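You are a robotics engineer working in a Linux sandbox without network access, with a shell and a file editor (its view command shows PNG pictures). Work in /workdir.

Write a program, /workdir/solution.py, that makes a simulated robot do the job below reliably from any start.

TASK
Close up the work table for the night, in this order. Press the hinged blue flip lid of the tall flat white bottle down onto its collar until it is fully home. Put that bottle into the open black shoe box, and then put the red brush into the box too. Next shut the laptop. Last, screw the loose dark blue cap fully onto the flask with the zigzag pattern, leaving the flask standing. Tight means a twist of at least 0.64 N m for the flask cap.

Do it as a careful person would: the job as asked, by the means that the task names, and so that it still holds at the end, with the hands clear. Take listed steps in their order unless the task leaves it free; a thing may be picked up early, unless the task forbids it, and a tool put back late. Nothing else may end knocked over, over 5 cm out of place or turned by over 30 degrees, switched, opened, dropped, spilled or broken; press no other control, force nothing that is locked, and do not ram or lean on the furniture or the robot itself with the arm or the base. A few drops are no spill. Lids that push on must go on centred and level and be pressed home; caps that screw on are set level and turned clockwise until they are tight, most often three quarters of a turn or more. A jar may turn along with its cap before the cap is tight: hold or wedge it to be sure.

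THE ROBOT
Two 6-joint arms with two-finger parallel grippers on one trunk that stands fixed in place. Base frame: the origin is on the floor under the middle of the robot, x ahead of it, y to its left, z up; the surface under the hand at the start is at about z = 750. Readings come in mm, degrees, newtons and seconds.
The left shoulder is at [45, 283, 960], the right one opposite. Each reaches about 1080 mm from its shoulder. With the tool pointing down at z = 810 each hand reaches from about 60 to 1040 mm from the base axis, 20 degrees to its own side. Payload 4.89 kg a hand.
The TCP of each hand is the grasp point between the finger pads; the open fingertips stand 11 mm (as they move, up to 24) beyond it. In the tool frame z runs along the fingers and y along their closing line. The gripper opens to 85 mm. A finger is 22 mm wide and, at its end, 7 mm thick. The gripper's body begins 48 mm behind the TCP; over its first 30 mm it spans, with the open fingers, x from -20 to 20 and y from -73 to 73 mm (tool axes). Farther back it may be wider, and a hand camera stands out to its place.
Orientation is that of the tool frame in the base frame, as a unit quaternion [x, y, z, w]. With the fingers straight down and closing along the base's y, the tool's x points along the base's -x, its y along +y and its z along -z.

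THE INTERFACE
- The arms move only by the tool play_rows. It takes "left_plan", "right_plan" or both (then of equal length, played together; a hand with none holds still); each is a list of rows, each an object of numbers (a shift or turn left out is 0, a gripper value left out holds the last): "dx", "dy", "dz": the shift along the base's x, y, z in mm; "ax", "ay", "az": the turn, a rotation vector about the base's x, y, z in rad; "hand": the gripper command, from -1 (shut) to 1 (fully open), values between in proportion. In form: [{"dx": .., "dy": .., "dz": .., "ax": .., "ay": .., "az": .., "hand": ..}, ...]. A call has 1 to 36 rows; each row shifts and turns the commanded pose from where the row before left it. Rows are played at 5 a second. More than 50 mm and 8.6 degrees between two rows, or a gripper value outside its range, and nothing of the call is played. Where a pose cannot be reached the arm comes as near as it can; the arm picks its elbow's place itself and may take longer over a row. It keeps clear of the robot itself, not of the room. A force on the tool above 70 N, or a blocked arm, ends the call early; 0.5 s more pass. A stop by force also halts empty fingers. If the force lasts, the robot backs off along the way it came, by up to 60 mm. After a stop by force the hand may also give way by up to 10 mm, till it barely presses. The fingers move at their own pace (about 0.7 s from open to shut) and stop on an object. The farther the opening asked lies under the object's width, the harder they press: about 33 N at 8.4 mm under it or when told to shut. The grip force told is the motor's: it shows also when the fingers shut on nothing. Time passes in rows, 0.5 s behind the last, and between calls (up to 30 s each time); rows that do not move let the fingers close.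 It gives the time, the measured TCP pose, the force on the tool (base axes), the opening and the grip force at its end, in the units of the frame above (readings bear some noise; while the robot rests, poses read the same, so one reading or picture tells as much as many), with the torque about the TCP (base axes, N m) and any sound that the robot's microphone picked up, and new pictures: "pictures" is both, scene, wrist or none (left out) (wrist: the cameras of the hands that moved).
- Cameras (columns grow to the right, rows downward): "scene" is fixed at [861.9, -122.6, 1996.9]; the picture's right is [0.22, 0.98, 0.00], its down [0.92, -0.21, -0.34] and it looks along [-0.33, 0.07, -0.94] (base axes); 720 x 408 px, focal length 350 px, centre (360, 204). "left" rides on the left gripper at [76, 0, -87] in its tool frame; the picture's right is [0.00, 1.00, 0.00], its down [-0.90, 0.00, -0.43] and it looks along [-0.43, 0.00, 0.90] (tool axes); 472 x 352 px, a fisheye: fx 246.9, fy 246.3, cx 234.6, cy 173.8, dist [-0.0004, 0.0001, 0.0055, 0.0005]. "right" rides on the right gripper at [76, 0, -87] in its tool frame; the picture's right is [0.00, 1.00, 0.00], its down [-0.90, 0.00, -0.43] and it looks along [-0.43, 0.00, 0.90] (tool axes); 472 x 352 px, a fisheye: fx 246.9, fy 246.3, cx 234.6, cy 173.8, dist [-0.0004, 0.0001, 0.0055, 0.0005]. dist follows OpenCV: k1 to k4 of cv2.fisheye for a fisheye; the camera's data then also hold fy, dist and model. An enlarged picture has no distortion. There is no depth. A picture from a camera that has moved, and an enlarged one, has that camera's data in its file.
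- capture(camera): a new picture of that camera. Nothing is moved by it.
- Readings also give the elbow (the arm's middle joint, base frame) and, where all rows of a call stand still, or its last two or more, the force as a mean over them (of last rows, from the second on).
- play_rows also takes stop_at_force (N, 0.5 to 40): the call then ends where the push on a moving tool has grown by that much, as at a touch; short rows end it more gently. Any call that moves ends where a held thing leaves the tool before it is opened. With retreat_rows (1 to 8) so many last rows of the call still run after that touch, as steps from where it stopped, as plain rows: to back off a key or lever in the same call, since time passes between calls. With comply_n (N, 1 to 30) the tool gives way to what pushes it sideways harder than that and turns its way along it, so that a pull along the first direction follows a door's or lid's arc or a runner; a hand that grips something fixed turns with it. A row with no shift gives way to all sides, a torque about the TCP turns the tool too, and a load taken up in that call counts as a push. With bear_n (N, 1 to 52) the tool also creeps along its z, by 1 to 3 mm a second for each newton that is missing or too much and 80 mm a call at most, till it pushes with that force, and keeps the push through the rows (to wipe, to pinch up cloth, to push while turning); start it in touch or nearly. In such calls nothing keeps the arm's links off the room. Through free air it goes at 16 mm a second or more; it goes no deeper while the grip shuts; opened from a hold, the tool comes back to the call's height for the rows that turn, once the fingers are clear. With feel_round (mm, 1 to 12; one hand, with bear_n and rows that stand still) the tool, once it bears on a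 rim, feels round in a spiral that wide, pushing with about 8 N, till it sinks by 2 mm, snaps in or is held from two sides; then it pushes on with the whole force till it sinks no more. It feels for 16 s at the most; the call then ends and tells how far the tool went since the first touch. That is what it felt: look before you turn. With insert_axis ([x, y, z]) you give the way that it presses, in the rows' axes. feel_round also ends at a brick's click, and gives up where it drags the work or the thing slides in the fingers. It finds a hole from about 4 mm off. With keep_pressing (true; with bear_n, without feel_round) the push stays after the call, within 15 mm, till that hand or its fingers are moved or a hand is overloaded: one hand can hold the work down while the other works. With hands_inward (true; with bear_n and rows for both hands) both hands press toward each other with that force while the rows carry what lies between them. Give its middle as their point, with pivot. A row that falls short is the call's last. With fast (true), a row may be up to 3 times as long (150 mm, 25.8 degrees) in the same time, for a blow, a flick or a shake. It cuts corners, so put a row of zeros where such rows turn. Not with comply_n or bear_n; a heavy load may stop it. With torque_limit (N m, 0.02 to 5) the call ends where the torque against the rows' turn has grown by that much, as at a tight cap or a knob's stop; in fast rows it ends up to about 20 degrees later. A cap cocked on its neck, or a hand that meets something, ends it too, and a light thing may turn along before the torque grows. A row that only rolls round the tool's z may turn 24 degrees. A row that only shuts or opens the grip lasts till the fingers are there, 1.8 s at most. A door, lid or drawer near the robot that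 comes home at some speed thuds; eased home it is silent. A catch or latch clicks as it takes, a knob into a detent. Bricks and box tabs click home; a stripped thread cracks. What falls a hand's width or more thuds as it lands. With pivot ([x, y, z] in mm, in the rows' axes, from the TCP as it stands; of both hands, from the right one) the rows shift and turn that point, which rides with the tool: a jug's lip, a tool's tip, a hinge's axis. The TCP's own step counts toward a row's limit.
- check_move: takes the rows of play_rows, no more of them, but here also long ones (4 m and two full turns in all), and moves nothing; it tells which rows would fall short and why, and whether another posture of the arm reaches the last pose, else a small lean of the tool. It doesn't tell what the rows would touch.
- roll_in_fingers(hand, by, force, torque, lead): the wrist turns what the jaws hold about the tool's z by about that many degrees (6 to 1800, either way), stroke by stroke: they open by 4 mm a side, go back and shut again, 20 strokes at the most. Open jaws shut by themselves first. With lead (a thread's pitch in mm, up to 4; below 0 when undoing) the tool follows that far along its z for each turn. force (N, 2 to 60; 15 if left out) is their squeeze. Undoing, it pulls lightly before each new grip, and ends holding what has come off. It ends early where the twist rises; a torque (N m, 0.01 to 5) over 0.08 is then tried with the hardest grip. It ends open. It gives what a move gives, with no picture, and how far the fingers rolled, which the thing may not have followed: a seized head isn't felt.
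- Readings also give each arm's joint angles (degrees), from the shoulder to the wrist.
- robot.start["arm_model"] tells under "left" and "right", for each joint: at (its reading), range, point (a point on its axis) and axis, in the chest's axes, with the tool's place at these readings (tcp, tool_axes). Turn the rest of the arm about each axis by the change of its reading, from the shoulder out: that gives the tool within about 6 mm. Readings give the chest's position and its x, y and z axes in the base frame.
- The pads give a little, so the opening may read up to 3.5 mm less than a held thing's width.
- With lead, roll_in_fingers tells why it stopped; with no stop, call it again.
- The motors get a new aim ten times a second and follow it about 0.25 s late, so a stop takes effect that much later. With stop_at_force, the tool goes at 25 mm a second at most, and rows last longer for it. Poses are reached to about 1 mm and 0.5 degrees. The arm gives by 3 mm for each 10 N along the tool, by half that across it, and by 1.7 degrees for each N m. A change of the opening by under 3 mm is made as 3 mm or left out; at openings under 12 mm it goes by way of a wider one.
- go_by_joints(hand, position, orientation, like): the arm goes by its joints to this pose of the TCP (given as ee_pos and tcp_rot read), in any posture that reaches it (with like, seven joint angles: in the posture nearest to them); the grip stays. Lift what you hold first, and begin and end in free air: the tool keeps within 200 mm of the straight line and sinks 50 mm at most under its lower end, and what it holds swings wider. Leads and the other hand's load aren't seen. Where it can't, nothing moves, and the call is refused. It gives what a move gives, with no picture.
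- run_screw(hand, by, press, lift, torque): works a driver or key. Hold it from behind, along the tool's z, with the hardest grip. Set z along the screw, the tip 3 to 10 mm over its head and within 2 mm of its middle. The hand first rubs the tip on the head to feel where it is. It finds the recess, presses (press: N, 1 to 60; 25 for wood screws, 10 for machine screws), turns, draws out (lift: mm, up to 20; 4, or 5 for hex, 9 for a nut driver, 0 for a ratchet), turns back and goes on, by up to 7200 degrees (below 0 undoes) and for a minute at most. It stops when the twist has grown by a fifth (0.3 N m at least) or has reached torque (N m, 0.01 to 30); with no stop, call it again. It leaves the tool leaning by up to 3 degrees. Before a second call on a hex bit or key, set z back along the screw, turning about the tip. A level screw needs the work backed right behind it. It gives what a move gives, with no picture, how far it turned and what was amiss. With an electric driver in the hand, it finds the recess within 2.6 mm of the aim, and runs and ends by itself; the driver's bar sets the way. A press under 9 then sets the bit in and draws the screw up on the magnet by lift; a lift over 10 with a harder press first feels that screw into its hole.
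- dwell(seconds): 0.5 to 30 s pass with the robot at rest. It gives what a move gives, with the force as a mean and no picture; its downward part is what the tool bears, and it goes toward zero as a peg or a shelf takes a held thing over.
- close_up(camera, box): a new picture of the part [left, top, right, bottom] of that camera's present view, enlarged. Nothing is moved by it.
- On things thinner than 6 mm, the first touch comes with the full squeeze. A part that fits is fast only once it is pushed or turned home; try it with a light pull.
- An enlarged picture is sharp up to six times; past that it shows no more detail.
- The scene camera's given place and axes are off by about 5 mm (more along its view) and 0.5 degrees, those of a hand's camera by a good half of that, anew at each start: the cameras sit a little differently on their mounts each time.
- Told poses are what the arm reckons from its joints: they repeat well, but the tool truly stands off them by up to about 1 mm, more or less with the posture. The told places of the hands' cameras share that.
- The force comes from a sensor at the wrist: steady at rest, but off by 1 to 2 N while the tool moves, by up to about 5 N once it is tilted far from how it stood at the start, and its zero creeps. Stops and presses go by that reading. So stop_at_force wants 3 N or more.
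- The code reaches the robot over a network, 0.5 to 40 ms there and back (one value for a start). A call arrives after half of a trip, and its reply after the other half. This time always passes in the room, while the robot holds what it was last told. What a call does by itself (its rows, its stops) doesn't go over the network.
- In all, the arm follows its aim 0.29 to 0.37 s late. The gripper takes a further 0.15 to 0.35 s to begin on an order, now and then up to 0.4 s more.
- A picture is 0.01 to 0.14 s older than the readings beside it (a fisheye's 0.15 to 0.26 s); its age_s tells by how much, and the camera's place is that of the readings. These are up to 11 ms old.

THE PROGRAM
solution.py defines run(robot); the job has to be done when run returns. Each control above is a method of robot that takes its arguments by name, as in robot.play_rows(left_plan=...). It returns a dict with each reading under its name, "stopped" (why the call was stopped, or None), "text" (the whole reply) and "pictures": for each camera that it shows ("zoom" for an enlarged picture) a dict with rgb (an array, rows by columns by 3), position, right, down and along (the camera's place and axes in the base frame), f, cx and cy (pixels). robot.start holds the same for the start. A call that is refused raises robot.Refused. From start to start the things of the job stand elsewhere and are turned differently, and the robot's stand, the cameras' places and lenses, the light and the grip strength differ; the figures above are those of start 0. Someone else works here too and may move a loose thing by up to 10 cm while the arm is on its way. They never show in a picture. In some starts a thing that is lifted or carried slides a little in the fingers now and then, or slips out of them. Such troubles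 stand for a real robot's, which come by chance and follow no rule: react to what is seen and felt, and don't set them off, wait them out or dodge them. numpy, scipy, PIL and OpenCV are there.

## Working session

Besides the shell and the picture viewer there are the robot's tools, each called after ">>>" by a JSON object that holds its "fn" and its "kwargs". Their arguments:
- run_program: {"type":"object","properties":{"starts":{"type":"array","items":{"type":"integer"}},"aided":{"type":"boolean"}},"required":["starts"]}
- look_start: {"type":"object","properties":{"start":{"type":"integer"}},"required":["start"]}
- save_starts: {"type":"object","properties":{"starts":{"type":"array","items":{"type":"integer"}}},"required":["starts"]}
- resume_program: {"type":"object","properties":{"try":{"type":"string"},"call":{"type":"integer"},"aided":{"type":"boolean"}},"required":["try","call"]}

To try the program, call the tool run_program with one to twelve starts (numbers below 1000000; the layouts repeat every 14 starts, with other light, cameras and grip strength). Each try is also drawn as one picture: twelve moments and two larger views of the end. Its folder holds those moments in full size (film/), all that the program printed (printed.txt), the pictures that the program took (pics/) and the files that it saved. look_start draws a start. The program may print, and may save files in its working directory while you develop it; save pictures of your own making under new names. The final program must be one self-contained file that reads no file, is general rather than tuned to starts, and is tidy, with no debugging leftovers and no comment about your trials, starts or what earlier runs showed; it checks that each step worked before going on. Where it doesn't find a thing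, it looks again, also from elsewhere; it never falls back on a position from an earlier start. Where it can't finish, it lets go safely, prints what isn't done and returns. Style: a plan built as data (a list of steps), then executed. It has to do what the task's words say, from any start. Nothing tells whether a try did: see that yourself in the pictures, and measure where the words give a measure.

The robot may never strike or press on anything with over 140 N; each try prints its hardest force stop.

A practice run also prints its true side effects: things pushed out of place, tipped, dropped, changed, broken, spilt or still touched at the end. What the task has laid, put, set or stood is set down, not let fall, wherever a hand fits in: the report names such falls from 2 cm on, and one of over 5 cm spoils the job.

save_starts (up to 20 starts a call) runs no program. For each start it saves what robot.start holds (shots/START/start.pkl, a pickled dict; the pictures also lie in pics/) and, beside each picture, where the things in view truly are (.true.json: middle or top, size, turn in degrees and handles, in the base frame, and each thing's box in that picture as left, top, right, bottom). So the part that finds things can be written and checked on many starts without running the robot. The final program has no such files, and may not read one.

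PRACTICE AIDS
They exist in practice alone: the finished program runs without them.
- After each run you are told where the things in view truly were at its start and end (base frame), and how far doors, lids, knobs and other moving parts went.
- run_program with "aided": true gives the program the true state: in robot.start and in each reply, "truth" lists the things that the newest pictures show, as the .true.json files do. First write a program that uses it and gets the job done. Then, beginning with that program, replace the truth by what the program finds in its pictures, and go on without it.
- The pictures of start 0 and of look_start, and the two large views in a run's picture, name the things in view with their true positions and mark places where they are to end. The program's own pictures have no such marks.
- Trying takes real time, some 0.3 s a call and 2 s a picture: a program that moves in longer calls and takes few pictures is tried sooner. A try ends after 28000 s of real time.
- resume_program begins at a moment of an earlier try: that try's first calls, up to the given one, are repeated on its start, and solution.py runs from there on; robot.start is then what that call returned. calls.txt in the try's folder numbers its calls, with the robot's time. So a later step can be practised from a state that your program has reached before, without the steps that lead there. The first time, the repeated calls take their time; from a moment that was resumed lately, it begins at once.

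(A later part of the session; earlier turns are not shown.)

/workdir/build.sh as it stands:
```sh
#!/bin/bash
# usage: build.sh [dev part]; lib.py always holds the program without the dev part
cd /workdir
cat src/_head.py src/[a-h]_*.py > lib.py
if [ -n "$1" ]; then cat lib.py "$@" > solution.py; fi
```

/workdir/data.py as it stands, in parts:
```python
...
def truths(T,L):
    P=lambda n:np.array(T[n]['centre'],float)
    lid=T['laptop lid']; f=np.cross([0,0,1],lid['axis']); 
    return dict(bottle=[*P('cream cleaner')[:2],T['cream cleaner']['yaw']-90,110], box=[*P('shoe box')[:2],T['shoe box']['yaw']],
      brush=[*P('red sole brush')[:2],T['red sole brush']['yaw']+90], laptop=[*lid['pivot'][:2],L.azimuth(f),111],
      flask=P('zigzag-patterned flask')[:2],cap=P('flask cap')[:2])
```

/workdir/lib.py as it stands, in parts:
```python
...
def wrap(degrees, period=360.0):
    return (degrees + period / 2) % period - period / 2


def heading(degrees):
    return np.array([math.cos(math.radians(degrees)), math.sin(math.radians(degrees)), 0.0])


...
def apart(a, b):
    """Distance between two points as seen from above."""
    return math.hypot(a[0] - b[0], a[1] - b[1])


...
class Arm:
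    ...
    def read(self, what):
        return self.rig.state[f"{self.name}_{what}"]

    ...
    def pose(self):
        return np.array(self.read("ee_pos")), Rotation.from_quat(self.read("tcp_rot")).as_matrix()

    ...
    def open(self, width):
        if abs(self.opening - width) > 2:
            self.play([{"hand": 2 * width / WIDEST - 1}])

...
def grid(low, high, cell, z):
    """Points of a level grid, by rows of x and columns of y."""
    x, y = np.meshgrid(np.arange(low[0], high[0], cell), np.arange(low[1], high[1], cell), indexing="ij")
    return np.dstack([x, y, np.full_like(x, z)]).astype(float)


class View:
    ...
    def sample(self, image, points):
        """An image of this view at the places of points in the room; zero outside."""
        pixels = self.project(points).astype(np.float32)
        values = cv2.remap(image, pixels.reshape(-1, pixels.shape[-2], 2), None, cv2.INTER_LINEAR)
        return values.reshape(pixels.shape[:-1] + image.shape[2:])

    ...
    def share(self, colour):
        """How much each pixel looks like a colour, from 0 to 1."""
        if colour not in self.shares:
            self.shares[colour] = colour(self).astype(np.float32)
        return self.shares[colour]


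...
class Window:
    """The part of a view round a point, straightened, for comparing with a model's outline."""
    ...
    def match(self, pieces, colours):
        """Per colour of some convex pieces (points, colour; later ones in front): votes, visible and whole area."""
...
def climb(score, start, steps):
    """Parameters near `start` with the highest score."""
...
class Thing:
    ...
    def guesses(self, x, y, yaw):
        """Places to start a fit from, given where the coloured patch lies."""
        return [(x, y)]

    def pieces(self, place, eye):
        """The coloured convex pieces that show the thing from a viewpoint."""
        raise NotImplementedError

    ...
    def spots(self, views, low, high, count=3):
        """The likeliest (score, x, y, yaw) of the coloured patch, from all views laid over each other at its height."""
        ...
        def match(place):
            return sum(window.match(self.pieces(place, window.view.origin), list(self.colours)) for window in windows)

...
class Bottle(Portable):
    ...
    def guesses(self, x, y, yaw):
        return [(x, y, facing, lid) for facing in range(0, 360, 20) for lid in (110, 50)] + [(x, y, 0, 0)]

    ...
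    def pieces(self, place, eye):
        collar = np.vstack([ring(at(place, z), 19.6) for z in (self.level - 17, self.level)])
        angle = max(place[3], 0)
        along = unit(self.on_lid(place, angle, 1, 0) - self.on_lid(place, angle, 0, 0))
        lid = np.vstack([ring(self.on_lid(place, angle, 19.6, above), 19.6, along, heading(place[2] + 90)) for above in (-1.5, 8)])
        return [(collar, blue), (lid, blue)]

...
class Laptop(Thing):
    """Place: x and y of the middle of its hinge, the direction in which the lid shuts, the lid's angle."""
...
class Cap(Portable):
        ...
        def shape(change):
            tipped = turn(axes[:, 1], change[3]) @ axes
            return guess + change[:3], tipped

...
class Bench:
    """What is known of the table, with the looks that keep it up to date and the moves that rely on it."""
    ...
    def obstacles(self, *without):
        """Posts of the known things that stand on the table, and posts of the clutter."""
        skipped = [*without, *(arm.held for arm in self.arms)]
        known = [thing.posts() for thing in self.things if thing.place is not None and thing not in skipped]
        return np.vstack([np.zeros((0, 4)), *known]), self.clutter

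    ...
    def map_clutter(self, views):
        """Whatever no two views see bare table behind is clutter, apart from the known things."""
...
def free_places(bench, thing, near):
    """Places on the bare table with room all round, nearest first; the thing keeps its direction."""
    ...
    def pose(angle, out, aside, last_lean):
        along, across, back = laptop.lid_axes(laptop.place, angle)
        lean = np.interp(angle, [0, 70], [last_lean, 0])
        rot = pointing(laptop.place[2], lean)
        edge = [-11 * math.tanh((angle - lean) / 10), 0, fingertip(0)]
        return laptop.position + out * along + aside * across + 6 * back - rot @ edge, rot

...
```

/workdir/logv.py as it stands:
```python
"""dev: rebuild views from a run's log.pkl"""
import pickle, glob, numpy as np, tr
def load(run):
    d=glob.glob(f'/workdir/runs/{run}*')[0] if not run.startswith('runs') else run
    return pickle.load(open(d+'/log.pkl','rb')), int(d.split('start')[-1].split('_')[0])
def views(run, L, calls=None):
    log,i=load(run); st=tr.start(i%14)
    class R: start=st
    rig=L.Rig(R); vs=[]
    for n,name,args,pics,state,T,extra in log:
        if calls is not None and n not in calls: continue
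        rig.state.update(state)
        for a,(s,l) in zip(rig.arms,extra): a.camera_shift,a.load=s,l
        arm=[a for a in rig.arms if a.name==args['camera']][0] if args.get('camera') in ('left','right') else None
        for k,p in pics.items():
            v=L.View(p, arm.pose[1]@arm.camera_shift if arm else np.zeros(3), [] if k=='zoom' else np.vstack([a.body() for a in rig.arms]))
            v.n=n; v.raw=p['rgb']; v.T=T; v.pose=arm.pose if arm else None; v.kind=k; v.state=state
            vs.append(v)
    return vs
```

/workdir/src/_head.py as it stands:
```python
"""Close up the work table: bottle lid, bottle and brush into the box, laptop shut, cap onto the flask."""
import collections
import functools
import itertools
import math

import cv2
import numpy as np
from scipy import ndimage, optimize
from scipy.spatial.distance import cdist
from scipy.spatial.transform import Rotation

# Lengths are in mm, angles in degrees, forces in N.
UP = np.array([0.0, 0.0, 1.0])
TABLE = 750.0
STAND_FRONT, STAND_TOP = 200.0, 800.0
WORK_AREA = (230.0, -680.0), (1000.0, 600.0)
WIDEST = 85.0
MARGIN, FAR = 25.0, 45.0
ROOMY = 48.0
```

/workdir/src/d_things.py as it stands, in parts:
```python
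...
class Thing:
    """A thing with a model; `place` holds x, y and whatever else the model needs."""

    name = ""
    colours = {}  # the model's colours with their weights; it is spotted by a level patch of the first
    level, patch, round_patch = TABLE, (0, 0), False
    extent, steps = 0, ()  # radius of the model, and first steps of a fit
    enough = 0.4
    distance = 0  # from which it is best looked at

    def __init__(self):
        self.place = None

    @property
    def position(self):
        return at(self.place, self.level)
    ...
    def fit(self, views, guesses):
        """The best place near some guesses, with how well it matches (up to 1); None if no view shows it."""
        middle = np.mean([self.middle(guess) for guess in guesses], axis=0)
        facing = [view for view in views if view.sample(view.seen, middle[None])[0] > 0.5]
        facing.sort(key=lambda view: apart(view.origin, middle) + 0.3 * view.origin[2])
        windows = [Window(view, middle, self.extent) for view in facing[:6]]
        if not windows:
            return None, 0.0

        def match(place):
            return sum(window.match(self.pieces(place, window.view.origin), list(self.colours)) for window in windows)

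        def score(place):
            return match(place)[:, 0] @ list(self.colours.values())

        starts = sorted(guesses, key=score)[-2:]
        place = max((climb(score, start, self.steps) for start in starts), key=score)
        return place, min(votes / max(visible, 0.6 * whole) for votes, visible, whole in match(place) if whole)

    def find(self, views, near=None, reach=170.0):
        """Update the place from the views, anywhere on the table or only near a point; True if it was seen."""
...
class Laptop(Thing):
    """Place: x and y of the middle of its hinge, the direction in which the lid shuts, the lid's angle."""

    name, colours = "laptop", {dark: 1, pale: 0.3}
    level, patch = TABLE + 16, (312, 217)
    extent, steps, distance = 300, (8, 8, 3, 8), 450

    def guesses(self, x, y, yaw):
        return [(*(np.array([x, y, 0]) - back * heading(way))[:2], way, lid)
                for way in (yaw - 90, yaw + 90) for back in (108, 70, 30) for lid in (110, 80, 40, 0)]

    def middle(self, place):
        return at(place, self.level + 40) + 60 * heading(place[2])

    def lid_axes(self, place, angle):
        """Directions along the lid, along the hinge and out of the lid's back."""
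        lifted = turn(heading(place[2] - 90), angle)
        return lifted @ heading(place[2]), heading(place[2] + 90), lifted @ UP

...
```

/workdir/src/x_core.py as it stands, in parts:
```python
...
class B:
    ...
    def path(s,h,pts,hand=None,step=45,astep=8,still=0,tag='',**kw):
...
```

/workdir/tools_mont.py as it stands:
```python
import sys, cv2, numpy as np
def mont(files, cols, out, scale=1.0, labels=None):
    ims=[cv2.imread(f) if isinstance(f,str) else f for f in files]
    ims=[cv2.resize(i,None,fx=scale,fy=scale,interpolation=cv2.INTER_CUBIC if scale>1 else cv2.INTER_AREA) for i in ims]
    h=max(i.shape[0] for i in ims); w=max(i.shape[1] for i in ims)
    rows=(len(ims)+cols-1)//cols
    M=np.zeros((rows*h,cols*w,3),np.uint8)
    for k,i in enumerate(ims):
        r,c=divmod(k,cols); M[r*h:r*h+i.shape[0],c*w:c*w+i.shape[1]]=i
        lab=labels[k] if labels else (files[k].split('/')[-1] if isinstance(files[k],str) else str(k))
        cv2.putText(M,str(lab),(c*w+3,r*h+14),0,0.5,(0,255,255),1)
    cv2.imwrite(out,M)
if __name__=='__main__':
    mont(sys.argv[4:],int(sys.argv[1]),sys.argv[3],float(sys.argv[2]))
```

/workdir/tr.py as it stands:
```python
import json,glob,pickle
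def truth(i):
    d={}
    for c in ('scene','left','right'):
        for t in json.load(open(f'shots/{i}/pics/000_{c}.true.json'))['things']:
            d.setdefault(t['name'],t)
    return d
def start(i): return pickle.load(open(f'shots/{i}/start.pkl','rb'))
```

View /workdir/tmp/m.png

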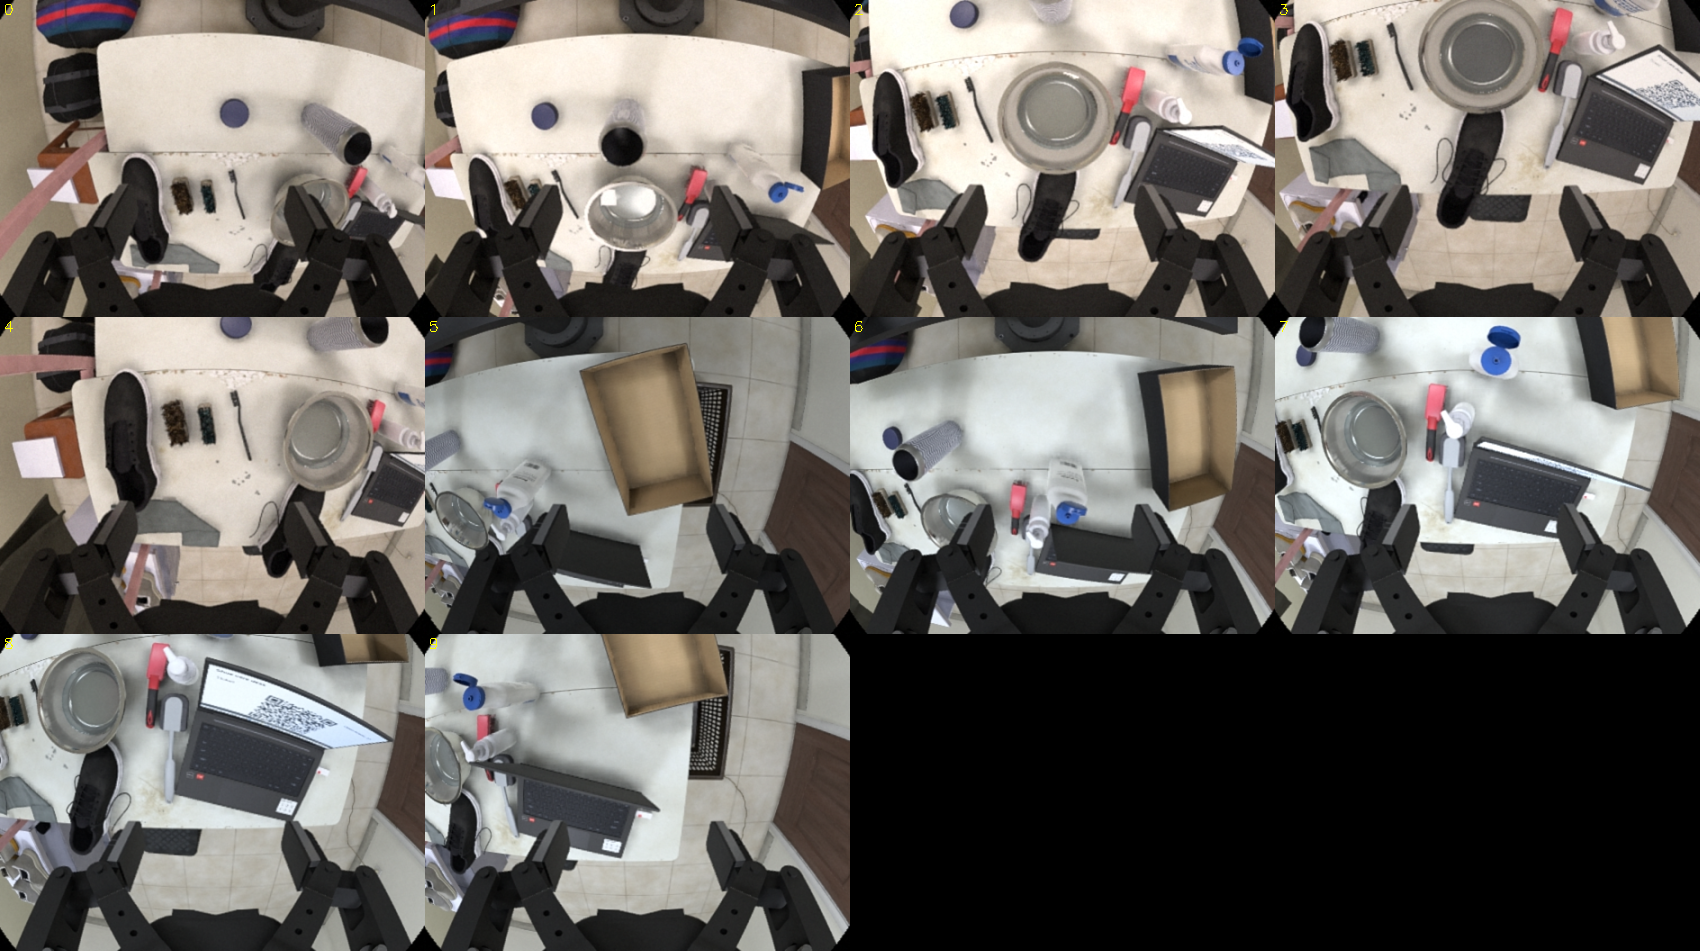

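```bash
cd /workdir && cat > tmp/t20.py <<'EOF'
import sys; sys.path.insert(0,'/workdir')
import logv, lib as L, numpy as np
np.set_printoptions(precision=2,suppress=True,linewidth=200)
vs=logv.views('015',L,range(0,33))
th=L.Laptop()
s,*spot=th.spots(vs,*L.WORK_AREA)[0]
g=th.guesses(*spot)
middle = np.mean([th.middle(x) for x in g], axis=0)
facing = [view for view in vs if view.sample(view.seen, middle[None])[0] > 0.5]
facing.sort(key=lambda view: L.apart(view.origin, middle) + 0.3 * view.origin[2])
print([v.n for v in facing])
W=[L.Window(v,middle,th.extent) for v in facing[:6]]
m=lambda p: sum(w.match(th.pieces(p,w.view.origin),list(th.colours)) for w in W)
for p in g+[(763.59, 251.4 , -15.84, 110.43),(954.95, 197.31, 163.9 , 114.56)]:
    M=m(p); print(np.array(p), M.ravel(), M[:,0]@[1,.3])
EOF
python3 tmp/t20.py
```

```text
[29, 26, 32, 13, 10, 23, 20, 16, 4]
[759.29 257.37 -18.   110.  ] [21053.31 30248.65 32204.    6183.31  7173.62  7641.  ] 22908.3013356277
[759.29 257.37 -18.    80.  ] [18196.   33050.35 36362.       0.       0.       0.  ] 18196.00179295888
[759.29 257.37 -18.    40.  ] [16737.77 35365.08 38847.       0.       0.       0.  ] 16737.772384046228
[759.29 257.37 -18.     0.  ] [22105.61 28007.83 28972.       0.       0.       0.  ] 22105.60996831965
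[795.43 245.63 -18.   110.  ] [15643.6  27057.9  29363.    2434.08  5431.41  5682.  ] 16373.829863156448
[795.43 245.63 -18.    80.  ] [13553.86 30712.11 35237.       0.       0.       0.  ] 13553.863368387683
[795.43 245.63 -18.    40.  ] [12079.31 32707.03 37537.       0.       0.       0.  ] 12079.308442434645
[795.43 245.63 -18.     0.  ] [16769.42 25711.11 27132.       0.       0.       0.  ] 16769.416042870726
[833.47 233.27 -18.   110.  ] [ 8328.16 24797.59 27801.   -1046.03  3214.75  3316.  ] 8014.347140489333
[833.47 233.27 -18.    80.  ] [ 5022.69 28656.   34431.       0.       0.       0.  ] 5022.685398605536
[833.47 233.27 -18.    40.  ] [ 4504.95 29769.17 36197.       0.       0.       0.  ] 4504.954935822403
[833.47 233.27 -18.     0.  ] [ 8654.74 23212.75 25327.       0.       0.       0.  ] 8654.739243941149
[964.71 190.63 162.   110.  ] [20369.32 29871.5  33200.   10397.53 13690.1  24506.  ] 23488.580128351437
[964.71 190.63 162.    80.  ] [20870.18 28730.67 31225.    7048.44  8876.06 14779.  ] 22984.711498873705
[964.71 190.63 162.    40.  ] [20682.76 29034.12 30345.       0.       0.       0.  ] 20682.763664745842
[964.71 190.63 162.     0.  ] [22357.6  27229.35 28178.       0.       0.       0.  ] 22357.602789322962
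[928.57 202.37 162.   110.  ] [16270.08 32565.79 35297.   10140.97 15255.52 24518.  ] 19312.368014162126
[928.57 202.37 162.    80.  ] [15784.31 31680.01 33590.    5117.69  8957.94 13252.  ] 17319.61715240015
[928.57 202.37 162.    40.  ] [14888.58 31773.27 32719.       0.       0.       0.  ] 14888.582030876714
[928.57 202.37 162.     0.  ] [16408.04 29646.79 30316.       0.       0.       0.  ] 16408.037706477684
[890.53 214.73 162.   110.  ] [ 7674.89 35255.38 37691.    8238.36 16775.18 24546.  ] 10146.39431399624
[890.53 214.73 162.    80.  ] [ 6849.49 33865.58 35396.    2674.17  9413.29 12409.  ] 7651.7402408674825
[890.53 214.73 162.    40.  ] [ 5592.19 34705.73 35652.       0.       0.       0.  ] 5592.191980524221
[890.53 214.73 162.     0.  ] [ 7230.8  32128.32 32864.       0.       0.       0.  ] 7230.795073330635
[763.59 251.4  -15.84 110.43] [22941.19 29553.43 31574.    6577.73  6706.97  7091.  ] 24914.50448753864
[954.95 197.31 163.9  114.56] [20649.91 30649.25 33834.   11084.97 14295.   25146.  ] 23975.407267729217
```

```bash
cd /workdir && cat > tmp/t21.py <<'EOF'
import sys; sys.path.insert(0,'/workdir')
import logv, data, lib as L, numpy as np
np.set_printoptions(precision=1,suppress=True,linewidth=200)
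def lit(view): return view.share(L.pale)*(1-np.minimum(view.share(L.bare)*3,1))
def sets():
    yield 1, logv.views('015',L,range(0,33)), (769,257,-16,111)
    for i in data.ALL:
        vs,T=data.views(i,L,('survey',))
        vs=[v for v in vs if not (v.pose[0][0]>790 and abs(v.pose[0][1])>300)]
        yield i,vs,data.truths(T,L)['laptop']
for i,vs,t in sets():
    th=L.Laptop(); t=np.array(t,float)
    middle=th.middle(t)
    facing = [view for view in vs if view.sample(view.seen, middle[None])[0] > 0.5]
    facing.sort(key=lambda view: L.apart(view.origin, middle) + 0.3 * view.origin[2])
    W=[L.Window(v,middle,th.extent) for v in facing[:6]]
    fl=np.array([*(t[:2]+205*L.heading(t[2])[:2]),t[2]+180,111]); cl=np.array([*t[:3],0])
    line=f'{i} '
    for col,w in ((L.pale,.3),(lit,.5)):
        m=lambda p: sum(x.match([(a,col if c is L.pale else c) for a,c in th.pieces(p,x.view.origin)],[L.dark,col]) for x in W)
        sc=lambda p: m(p)[:,0]@[1,w]
        r=[L.climb(sc,p,th.steps) for p in (t,fl,cl)]
        line+=f'| {np.array([sc(p) for p in r])/1000} {np.array([m(p)[1,0]/max(m(p)[1,1],1) for p in r])} lid {r[2][3]:.0f} e{r[0]-t}'
    print(line,flush=True)
EOF
python3 tmp/t21.py
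```

```text
1 | [24.1 23.6 21.6] [1.  0.8 0. ] lid -4 e[-5.  -5.4 -0.1 -0.3]| [24.8 23.2 21.6] [0.8 0.4 0. ] lid -4 e[-4.9 -5.4 -0.1 -0.3]
14 | [24.2 23.3 21.7] [1.  0.9 0. ] lid -4 e[-5.3 -8.4  0.2  0.6]| [24.3 22.8 21.7] [0.6 0.5 0. ] lid -4 e[-4.5 -8.5  0.1  1. ]
15 | [24.9 24.1 22. ] [1.  0.9 0. ] lid -4 e[-1.3 -8.7 -0.1  0.8]| [24.7 24.2 22. ] [0.5 0.5 0. ] lid -4 e[-1.5 -9.4 -0.1  1. ]
16 | [25.1 24.2 22. ] [1.  0.9 0. ] lid -5 e[-2.9 -9.1  0.2  0.8]| [24.8 24.3 22. ] [0.5 0.5 0. ] lid -5 e[-2.3 -9.   0.   0.9]
17 | [25.6 24.8 22.6] [1.  0.9 0. ] lid -7 e[-1.3 -8.9 -0.2  0.6]| [26.3 24.8 22.6] [0.8 0.5 0. ] lid -7 e[-1.3 -8.8 -0.1  0.6]
18 | [24.3 24.  21.8] [1.  0.9 0. ] lid -3 e[-0.1 -7.7  0.2  0.4]| [24.8 22.6 21.8] [0.7 0.3 0. ] lid -3 e[-0.7 -7.2  0.4  0.1]
19 | [25.3 24.6 22.6] [1.  0.9 0. ] lid -2 e[-0.  -9.4  0.4  1.4]| [25.  23.5 22.6] [0.5 0.4 0. ] lid -2 e[ -2.5 -10.1   0.8   1. ]
20 | [25.6 24.4 22.3] [1.  0.9 0. ] lid -3 e[ 0.7 -9.5 -0.1  0.9]| [26.4 24.5 22.3] [0.8 0.5 0. ] lid -3 e[ 0.5 -8.6 -0.4  1. ]
21 | [24.2 23.6 21.6] [1.  0.9 0. ] lid -7 e[ 0.3 -7.8 -0.3  0.6]| [24.1 22.5 21.6] [0.6 0.4 0. ] lid -7 e[-0.7 -8.1 -0.2  0.3]
22 | [23.  22.  20.6] [1.  0.9 0. ] lid -5 e[-5.  -7.9 -0.2 -0. ]| [22.9 22.5 20.6] [0.5 0.6 0. ] lid -5 e[-3.5 -8.8  0.2  0.6]
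23 | [24.6 22.9 20.9] [1.  0.9 0. ] lid -5 e[-4.2 -5.5 -0.2  0.9]| [24.8 22.  20.9] [0.6 0.4 0. ] lid -5 e[-4.  -5.8 -0.2  1. ]
24 | [21.5 21.3 19.2] [1.  0.9 0. ] lid -2 e[-6.2 -4.7 -0.4  0.3]| [21.  19.5 19.2] [0.4 0.3 0. ] lid -2 e[-4.6 -5.1 -0.2  1. ]
25 | [21.3 20.7 19.4] [0.9 0.9 0. ] lid -4 e[-3.  -4.7 -0.4  1.4]| [21.3 21.  19.4] [0.5 0.6 0. ] lid -4 e[-1.8 -7.7 -0.5  1.5]
26 | [25.1 24.8 22.6] [1.  0.9 0. ] lid 2 e[-2.1 -9.  -0.6  0.8]| [24.8 25.  22.6] [0.5 0.5 0. ] lid 2 e[-2.1 -9.4 -0.6  0.9]
27 | [23.8 22.6 21.2] [1.  0.9 0. ] lid -4 e[-7.1 -4.7  0.1  0.4]| [24.6 22.2 21.2] [1.  0.5 0. ] lid -4 e[-7.9 -4.6 -0.1  0. ]
```

```bash
cd /workdir && sed -i 's/facing\[:6\]/facing/; s/((L.pale,.3),(lit,.5))/((L.pale,.3),(L.pale,.15))/' tmp/t21.py && python3 tmp/t21.py
```

```text
1 | [31.4 30.5 28.4] [1.  0.8 0. ] lid -4 e[-3.6 -5.3  0.3  0.3]| [30.4 28.5 28.4] [1.  0.8 0. ] lid -4 e[-3.7 -4.3  0.2 -0.2]
14 | [31.3 29.4 27.7] [1.  0.9 0. ] lid -4 e[-4.6 -8.1  0.4  0.9]| [30.5 27.6 27.7] [1.  0.9 0. ] lid -4 e[-4.4 -5.3 -0.1  0.6]
15 | [32.7 31.4 29. ] [1.  0.9 0. ] lid -3 e[-3.  -7.1 -0.3  0.1]| [31.7 29.1 29. ] [1.  0.9 0. ] lid -3 e[-2.1 -8.6  0.1  0.7]
16 | [32.8 31.2 29. ] [1.  0.9 0. ] lid -3 e[-2.7 -8.5  0.1  0.9]| [31.7 29.  29. ] [1.  0.9 0. ] lid -3 e[-2.2 -8.8  0.3  1. ]
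17 | [33.9 32.5 30.1] [1.  0.9 0. ] lid -3 e[-0.8 -8.7 -0.   0.9]| [32.9 30.3 30.1] [1.  0.9 0. ] lid -3 e[-1.4 -8.8  0.1  0.7]
18 | [31.5 31.1 28.5] [0.9 0.9 0. ] lid -6 e[ 2.6 -5.9 -0.3  1.5]| [30.2 28.8 28.5] [1.  0.9 0. ] lid -6 e[ 1.6 -4.8  0.4  0.7]
19 | [33.2 31.9 29.8] [1.  0.9 0. ] lid -3 e[-0.  -8.6  0.6  1.3]| [32.2 29.7 29.8] [1.  0.9 0. ] lid -3 e[-0.2 -8.6  0.5  1.1]
20 | [32.7 30.5 28.5] [1.  0.9 0. ] lid -5 e[  1.7 -10.1  -0.3   1.2]| [31.6 28.2 28.5] [1.  0.9 0. ] lid -5 e[ 1.6 -8.4 -0.4  1.1]
21 | [31.9 30.8 28.6] [1.  0.9 0. ] lid -6 e[ 0.6 -6.5 -0.5  0.4]| [30.9 28.6 28.6] [1.  0.9 0. ] lid -6 e[-0.8 -6.3 -0.   0.2]
22 | [30.4 28.4 26.9] [1.  0.9 0. ] lid -5 e[-3.5 -5.7 -0.4  0.3]| [29.7 26.6 26.9] [1.  0.9 0. ] lid -5 e[-2.8 -6.2 -0.2  0.5]
23 | [32.2 30.8 28.1] [1.  0.9 0. ] lid -4 e[-4.6 -5.6 -0.2  0.9]| [31.  28.5 28.1] [1.  0.9 0. ] lid -4 e[-5.8 -3.8 -0.6  0.4]
24 | [27.3 26.6 24.3] [1.  0.9 0. ] lid -6 e[-5.4 -5.  -0.   0.8]| [26.3 24.3 24.3] [1.  0.9 0. ] lid -6 e[-4.5 -4.2  0.1  0.9]
25 | [24.5 23.8 22.3] [1.  0.9 0. ] lid -5 e[-5.2 -6.6  0.6  0.1]| [23.7 22.1 22.3] [1.  0.8 0. ] lid -5 e[-4.1 -5.5  0.3  0.2]
26 | [33.  32.2 29.8] [1.  0.9 0. ] lid -7 e[-3.7 -8.2 -0.4  0.2]| [32.  30.  29.8] [1.  0.9 0. ] lid -7 e[-3.7 -8.1 -0.4  0.2]
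27 | [30.9 29.  27.5] [1.  0.9 0. ] lid -8 e[-6.5 -2.3  0.   0.4]| [30.1 27.3 27.5] [1.  0.9 0. ] lid -8 e[-7.1 -1.6  0.1  0.1]
```

```bash
cd /workdir && python3 - <<'EOF'
import re
p='src/d_things.py'; s=open(p).read()
s=s.replace('''    extent, steps = 0, ()  # radius of the model, and first steps of a fit
''','''    extent, steps, tries = 0, (), 2  # radius of the model; first steps of a fit, and how many guesses it follows up
''')
s=s.replace('''        windows = [Window(view, middle, self.extent) for view in facing[:6]]''','''        windows = [Window(view, middle, self.extent) for view in facing[:8]]''')
s=s.replace('''        def score(place):
            return match(place)[:, 0] @ list(self.colours.values())

        starts = sorted(guesses, key=score)[-2:]
''','''        def score(place):
            """Pale parts look like the table, so they can only count against a place."""
            return sum(weight * (votes - visible * (colour is pale)) for (colour, weight), (votes, visible, _) in zip(self.colours.items(), match(place)))

        starts = sorted(guesses, key=score)[-self.tries:]
''')
s=s.replace('''    extent, steps, distance = 300, (8, 8, 3, 8), 450

    def guesses(self, x, y, yaw):
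        return [(*(np.array([x, y, 0]) - back * heading(way))[:2], way, lid)
                for way in (yaw - 90, yaw + 90) for back in (108, 70, 30) for lid in (110, 80, 40, 0)]
''','''    extent, steps, tries, distance = 300, (8, 8, 3, 8), 6, 450

    def guesses(self, x, y, yaw):
        ways = [way for way in (yaw - 90, yaw + 90) if self.place is None or abs(wrap(way - self.place[2])) < 90]
        return [(*(np.array([x, y, 0]) - 108 * heading(way))[:2], way, lid) for way in ways for lid in (110, 55, 0)]
''')
open(p,'w').write(s)
EOF
./build.sh; cat > tmp/t22.py <<'EOF'
import sys,time; sys.path.insert(0,'/workdir')
import logv, data, lib as L, numpy as np
np.set_printoptions(precision=1,suppress=True,linewidth=200)
def sets():
    vs=logv.views('015',L,range(0,33))
    yield 1, vs, vs[-1].T
    for i in data.ALL:
        vs,T=data.views(i,L,('survey',))
        yield i,[v for v in vs if not (v.pose[0][0]>790 and abs(v.pose[0][1])>300)],T
if __name__=='__main__':
  for i,vs,T in sets():
    tt=data.truths(T,L); line=f'{i} '
    for K in (L.Laptop,L.Flask):
        th=K(); t=time.time(); ok=th.find(vs)
        if ok:
            e=th.place-tt[th.name]
            if len(e)>2: e[2]=L.wrap(e[2],180 if th.name=='box' else 360)
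            line+=f'| {th.name} {e} q{th.quality:.2f} {time.time()-t:.1f}s '
        else: line+=f'| {th.name} NONE q{th.quality:.2f}'
    print(line,flush=True)
EOF
python3 tmp/t22.py
```

```text
1 | laptop [-5.1 -4.7  0.  -0.5] q0.79 3.0s | flask [-2.2  3.3] q0.76 0.3s 
14 | laptop [-4.2 -9.2  0.4  1. ] q0.87 3.2s | flask [-1.6 -1.6] q0.82 0.3s 
15 | laptop [-2.4 -7.2 -0.2  0.5] q0.83 3.1s | flask [-0.  -2.2] q0.83 0.3s 
16 | laptop [-2.6 -7.5 -0.1  0.7] q0.83 3.1s | flask [-1.9  0.8] q0.72 0.3s 
17 | laptop [-1.4 -8.9 -0.1  0.6] q0.86 3.1s | flask [-0.3 -1.8] q0.47 0.3s 
18 | laptop [ 3.2 -4.9 -0.5  1.4] q0.83 2.6s | flask [0.6 1.9] q0.80 0.3s 
19 | laptop [-1.9 -8.7  0.6  0.8] q0.84 2.8s | flask [ 2.5 -2.6] q0.63 0.3s 
20 | laptop [ 2.7 -9.3 -0.2  1.6] q0.84 3.0s | flask [ 0.7 -0.9] q0.62 0.3s 
21 | laptop [-1.1 -6.1  0.   0.1] q0.82 2.9s | flask [1.7 1.3] q0.81 0.3s 
22 | laptop [-4.  -7.2 -0.2  0.2] q0.86 3.2s | flask [-1.4 -1.1] q0.74 0.3s 
23 | laptop [-4.3 -7.3 -0.4  0.9] q0.81 2.7s | flask [-2.8 -1.9] q0.78 0.3s 
24 | laptop [-5.1 -4.6  0.   0.7] q0.69 3.1s | flask [ 0.2 -1.7] q0.71 0.3s 
25 | laptop [-6.4 -6.1  0.6 -0.4] q0.78 2.4s | flask [-4.4 -1.1] q0.81 0.2s 
26 | laptop [-4.6 -8.2 -0.3 -0.3] q0.83 2.9s | flask [-2.8 -0.1] q0.81 0.3s 
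27 | laptop [-8.1 -4.3  0.4  0.2] q0.86 3.1s | flask [-3.9  3. ] q0.79 0.3s 
```

```bash
cd /workdir && cat > tmp/t23.py <<'EOF'
import sys,time; sys.path.insert(0,'/workdir'); sys.path.insert(0,'/workdir/tmp')
import logv, data, tr, lib as L, numpy as np, cv2
from t22 import sets
from tools_mont import mont
np.set_printoptions(precision=1,suppress=True,linewidth=200)
def bench_of(i,vs,T):
    class R: start=tr.start(i%14)
    b=L.Bench(R); tt=data.truths(T,L)
    for th in b.things: th.place=np.array(tt[th.name],float)
    b.map_clutter(vs); return b
def draw(b,T,S=0.5):
    im=np.full((int(800*S),int(1300*S),3),60,np.uint8); P=lambda p:(int((p[1]+680)*S),int((p[0]-220)*S))
    tb=cv2.resize((b.table>0).astype(np.uint8),None,fx=10*S,fy=10*S,interpolation=cv2.INTER_NEAREST)
    im[int(5*S):int(5*S)+tb.shape[0],:tb.shape[1]][tb>0]=120
    for x,y,z,r in sorted(b.clutter.tolist(),key=lambda p:p[2]):
        c=cv2.applyColorMap(np.uint8([[np.clip((z-750)*1.3,0,255)]]),cv2.COLORMAP_JET)[0,0].tolist()
        cv2.circle(im,P((x,y)),int(r*S),c,-1)
    for x,y,z,r in b.obstacles()[0]: cv2.circle(im,P((x,y)),int(r*S),(255,255,255),1)
    for n,r in (('pump collar',25),('steel bowl',113)):
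        cv2.circle(im,P(T[n]['centre']),int(r*S),(255,0,255),2)
    for p in L.free_places(b,b.brush,b.brush.place): cv2.circle(im,P(p),3,(0,255,0),-1)
    return im
if __name__=='__main__':
    ims=[]
    for k,(i,vs,T) in enumerate(sets()):
        if k>5: break
        b=bench_of(i,vs,T); b.bottle.place[:2]=b.box.place[:2]
        ims.append(draw(b,T,0.65))
    mont(ims,2,'tmp/m.png',1.0)
EOF
python3 tmp/t23.py; python3 -c "
import tr
T=tr.truth(1)
for n,t in T.items(): print(n,{k:v for k,v in t.items() if k in ('centre','size','yaw','top')})
"
```

```text
cream cleaner flip lid {'centre': [514.0, 150.0, 974.0]}
cream cleaner {'centre': [543.0, 141.0, 853.0], 'size': [80.0, 46.0, 205.0], 'yaw': 74.0}
shoe box {'centre': [435.0, 434.0, 808.0], 'size': [311.0, 191.0, 116.0], 'yaw': -165.0}
red sole brush {'centre': [676.0, 9.0, 770.0], 'size': [37.0, 192.0, 40.0], 'yaw': 78.0}
laptop lid {'centre': [728.0, 268.0, 866.0]}
zigzag-patterned flask {'centre': [453.0, -151.0, 850.0], 'size': [74.0, 74.0, 200.0], 'yaw': 52.0}
foam cleaner pump {'centre': [646.0, 77.0, 908.0]}
pump collar {'centre': [650.0, 79.0, 823.0], 'size': [44.0, 44.0, 132.0], 'yaw': -60.0}
steel bowl {'centre': [687.0, -144.0, 798.0], 'size': [226.0, 223.0, 96.0], 'yaw': 90.0}
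```

View /workdir/tmp/m.png

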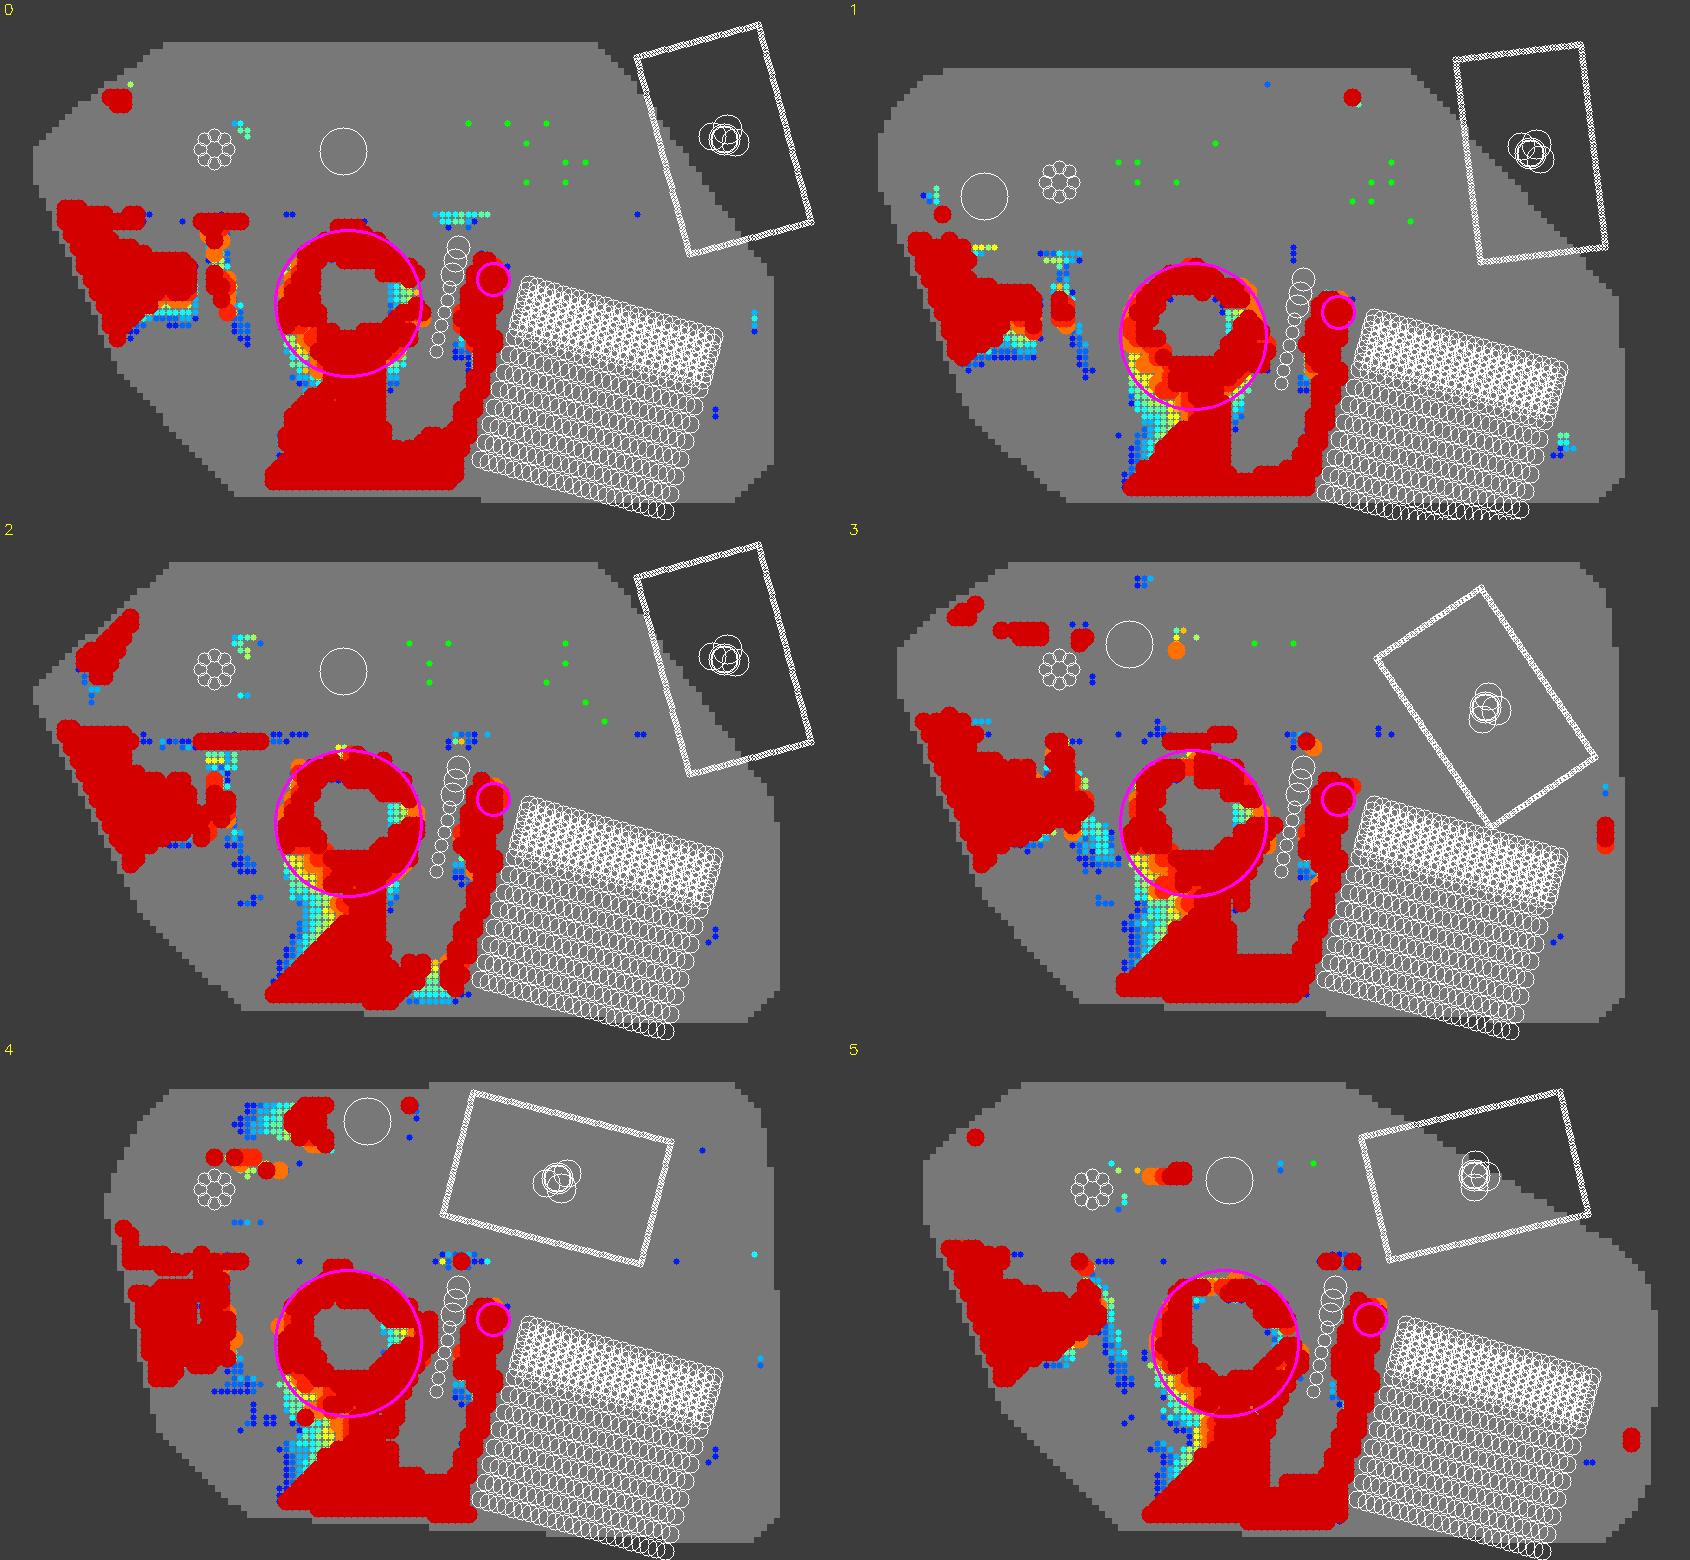

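```bash
cd /workdir && cat > tmp/t24.py <<'EOF'
import sys,time; sys.path.insert(0,'/workdir'); sys.path.insert(0,'/workdir/tmp')
import logv, data, tr, lib as L, numpy as np, cv2, warnings
warnings.simplefilter('ignore')
from t22 import sets
from tools_mont import mont
from scipy import ndimage
TOL=float(sys.argv[1]) if len(sys.argv)>1 else .15; AG=float(sys.argv[2]) if len(sys.argv)>2 else .7
def hull(vs,C=6):
    hull=np.full(L.grid(*L.WORK_AREA,C,750).shape[:2],750.); tops=hull.copy()
    for z in np.arange(765,940,12):
        p=L.grid(*L.WORK_AREA,C,z)
        free=sum(v.sample(v.share(L.bare),p) for v in vs)
        inside=(free<1.5)&(hull>z-46); hull[inside]=z
        q=p[inside]
        if not len(q): continue
        col=np.array([v.sample(v.rgb,q) for v in vs]); w=np.array([v.sample(v.seen,q)*((v.origin[2]-z)/np.linalg.norm(v.origin-q,axis=1))**2 for v in vs])
        d=np.abs(col[:,None]-col[None]).max(axis=3)
        agree=((d<TOL)*w[None]).sum(axis=1).max(axis=0)/np.maximum(w.sum(axis=0),1e-3)
        ok=np.zeros(inside.shape,bool); ok[inside]=agree>AG
        ok=ndimage.binary_opening(ok,np.ones((2,2)))
        tops[ok]=z
    return hull,tops
if __name__=='__main__':
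  ims=[]
  for k,(i,vs,T) in enumerate(sets()):
    if k>5: break
    t=time.time(); H,tops=hull(vs); print(time.time()-t)
    im=cv2.applyColorMap(np.clip((tops-750)*1.3,0,255).astype(np.uint8),cv2.COLORMAP_JET); im[tops==750]=120; im[(tops==750)&(H>750)]=80
    im=cv2.resize(im,None,fx=4,fy=4,interpolation=cv2.INTER_NEAREST); S=4/6
    for n,r in (('pump collar',25),('steel bowl',113),('cream cleaner',30),('zigzag-patterned flask',37)):
        c=T[n]['centre']; cv2.circle(im,(int((c[1]+680+3)*S),int((c[0]-230+3)*S)),int(r*S),(255,255,255))
    ims.append(im)
  mont(ims,2,'tmp/m.png',1.0)
EOF
python3 tmp/t24.py .16 .75
```

```text
1.1934828758239746
1.2423241138458252
1.2155165672302246
1.278261661529541
1.3408527374267578
1.287254810333252
```

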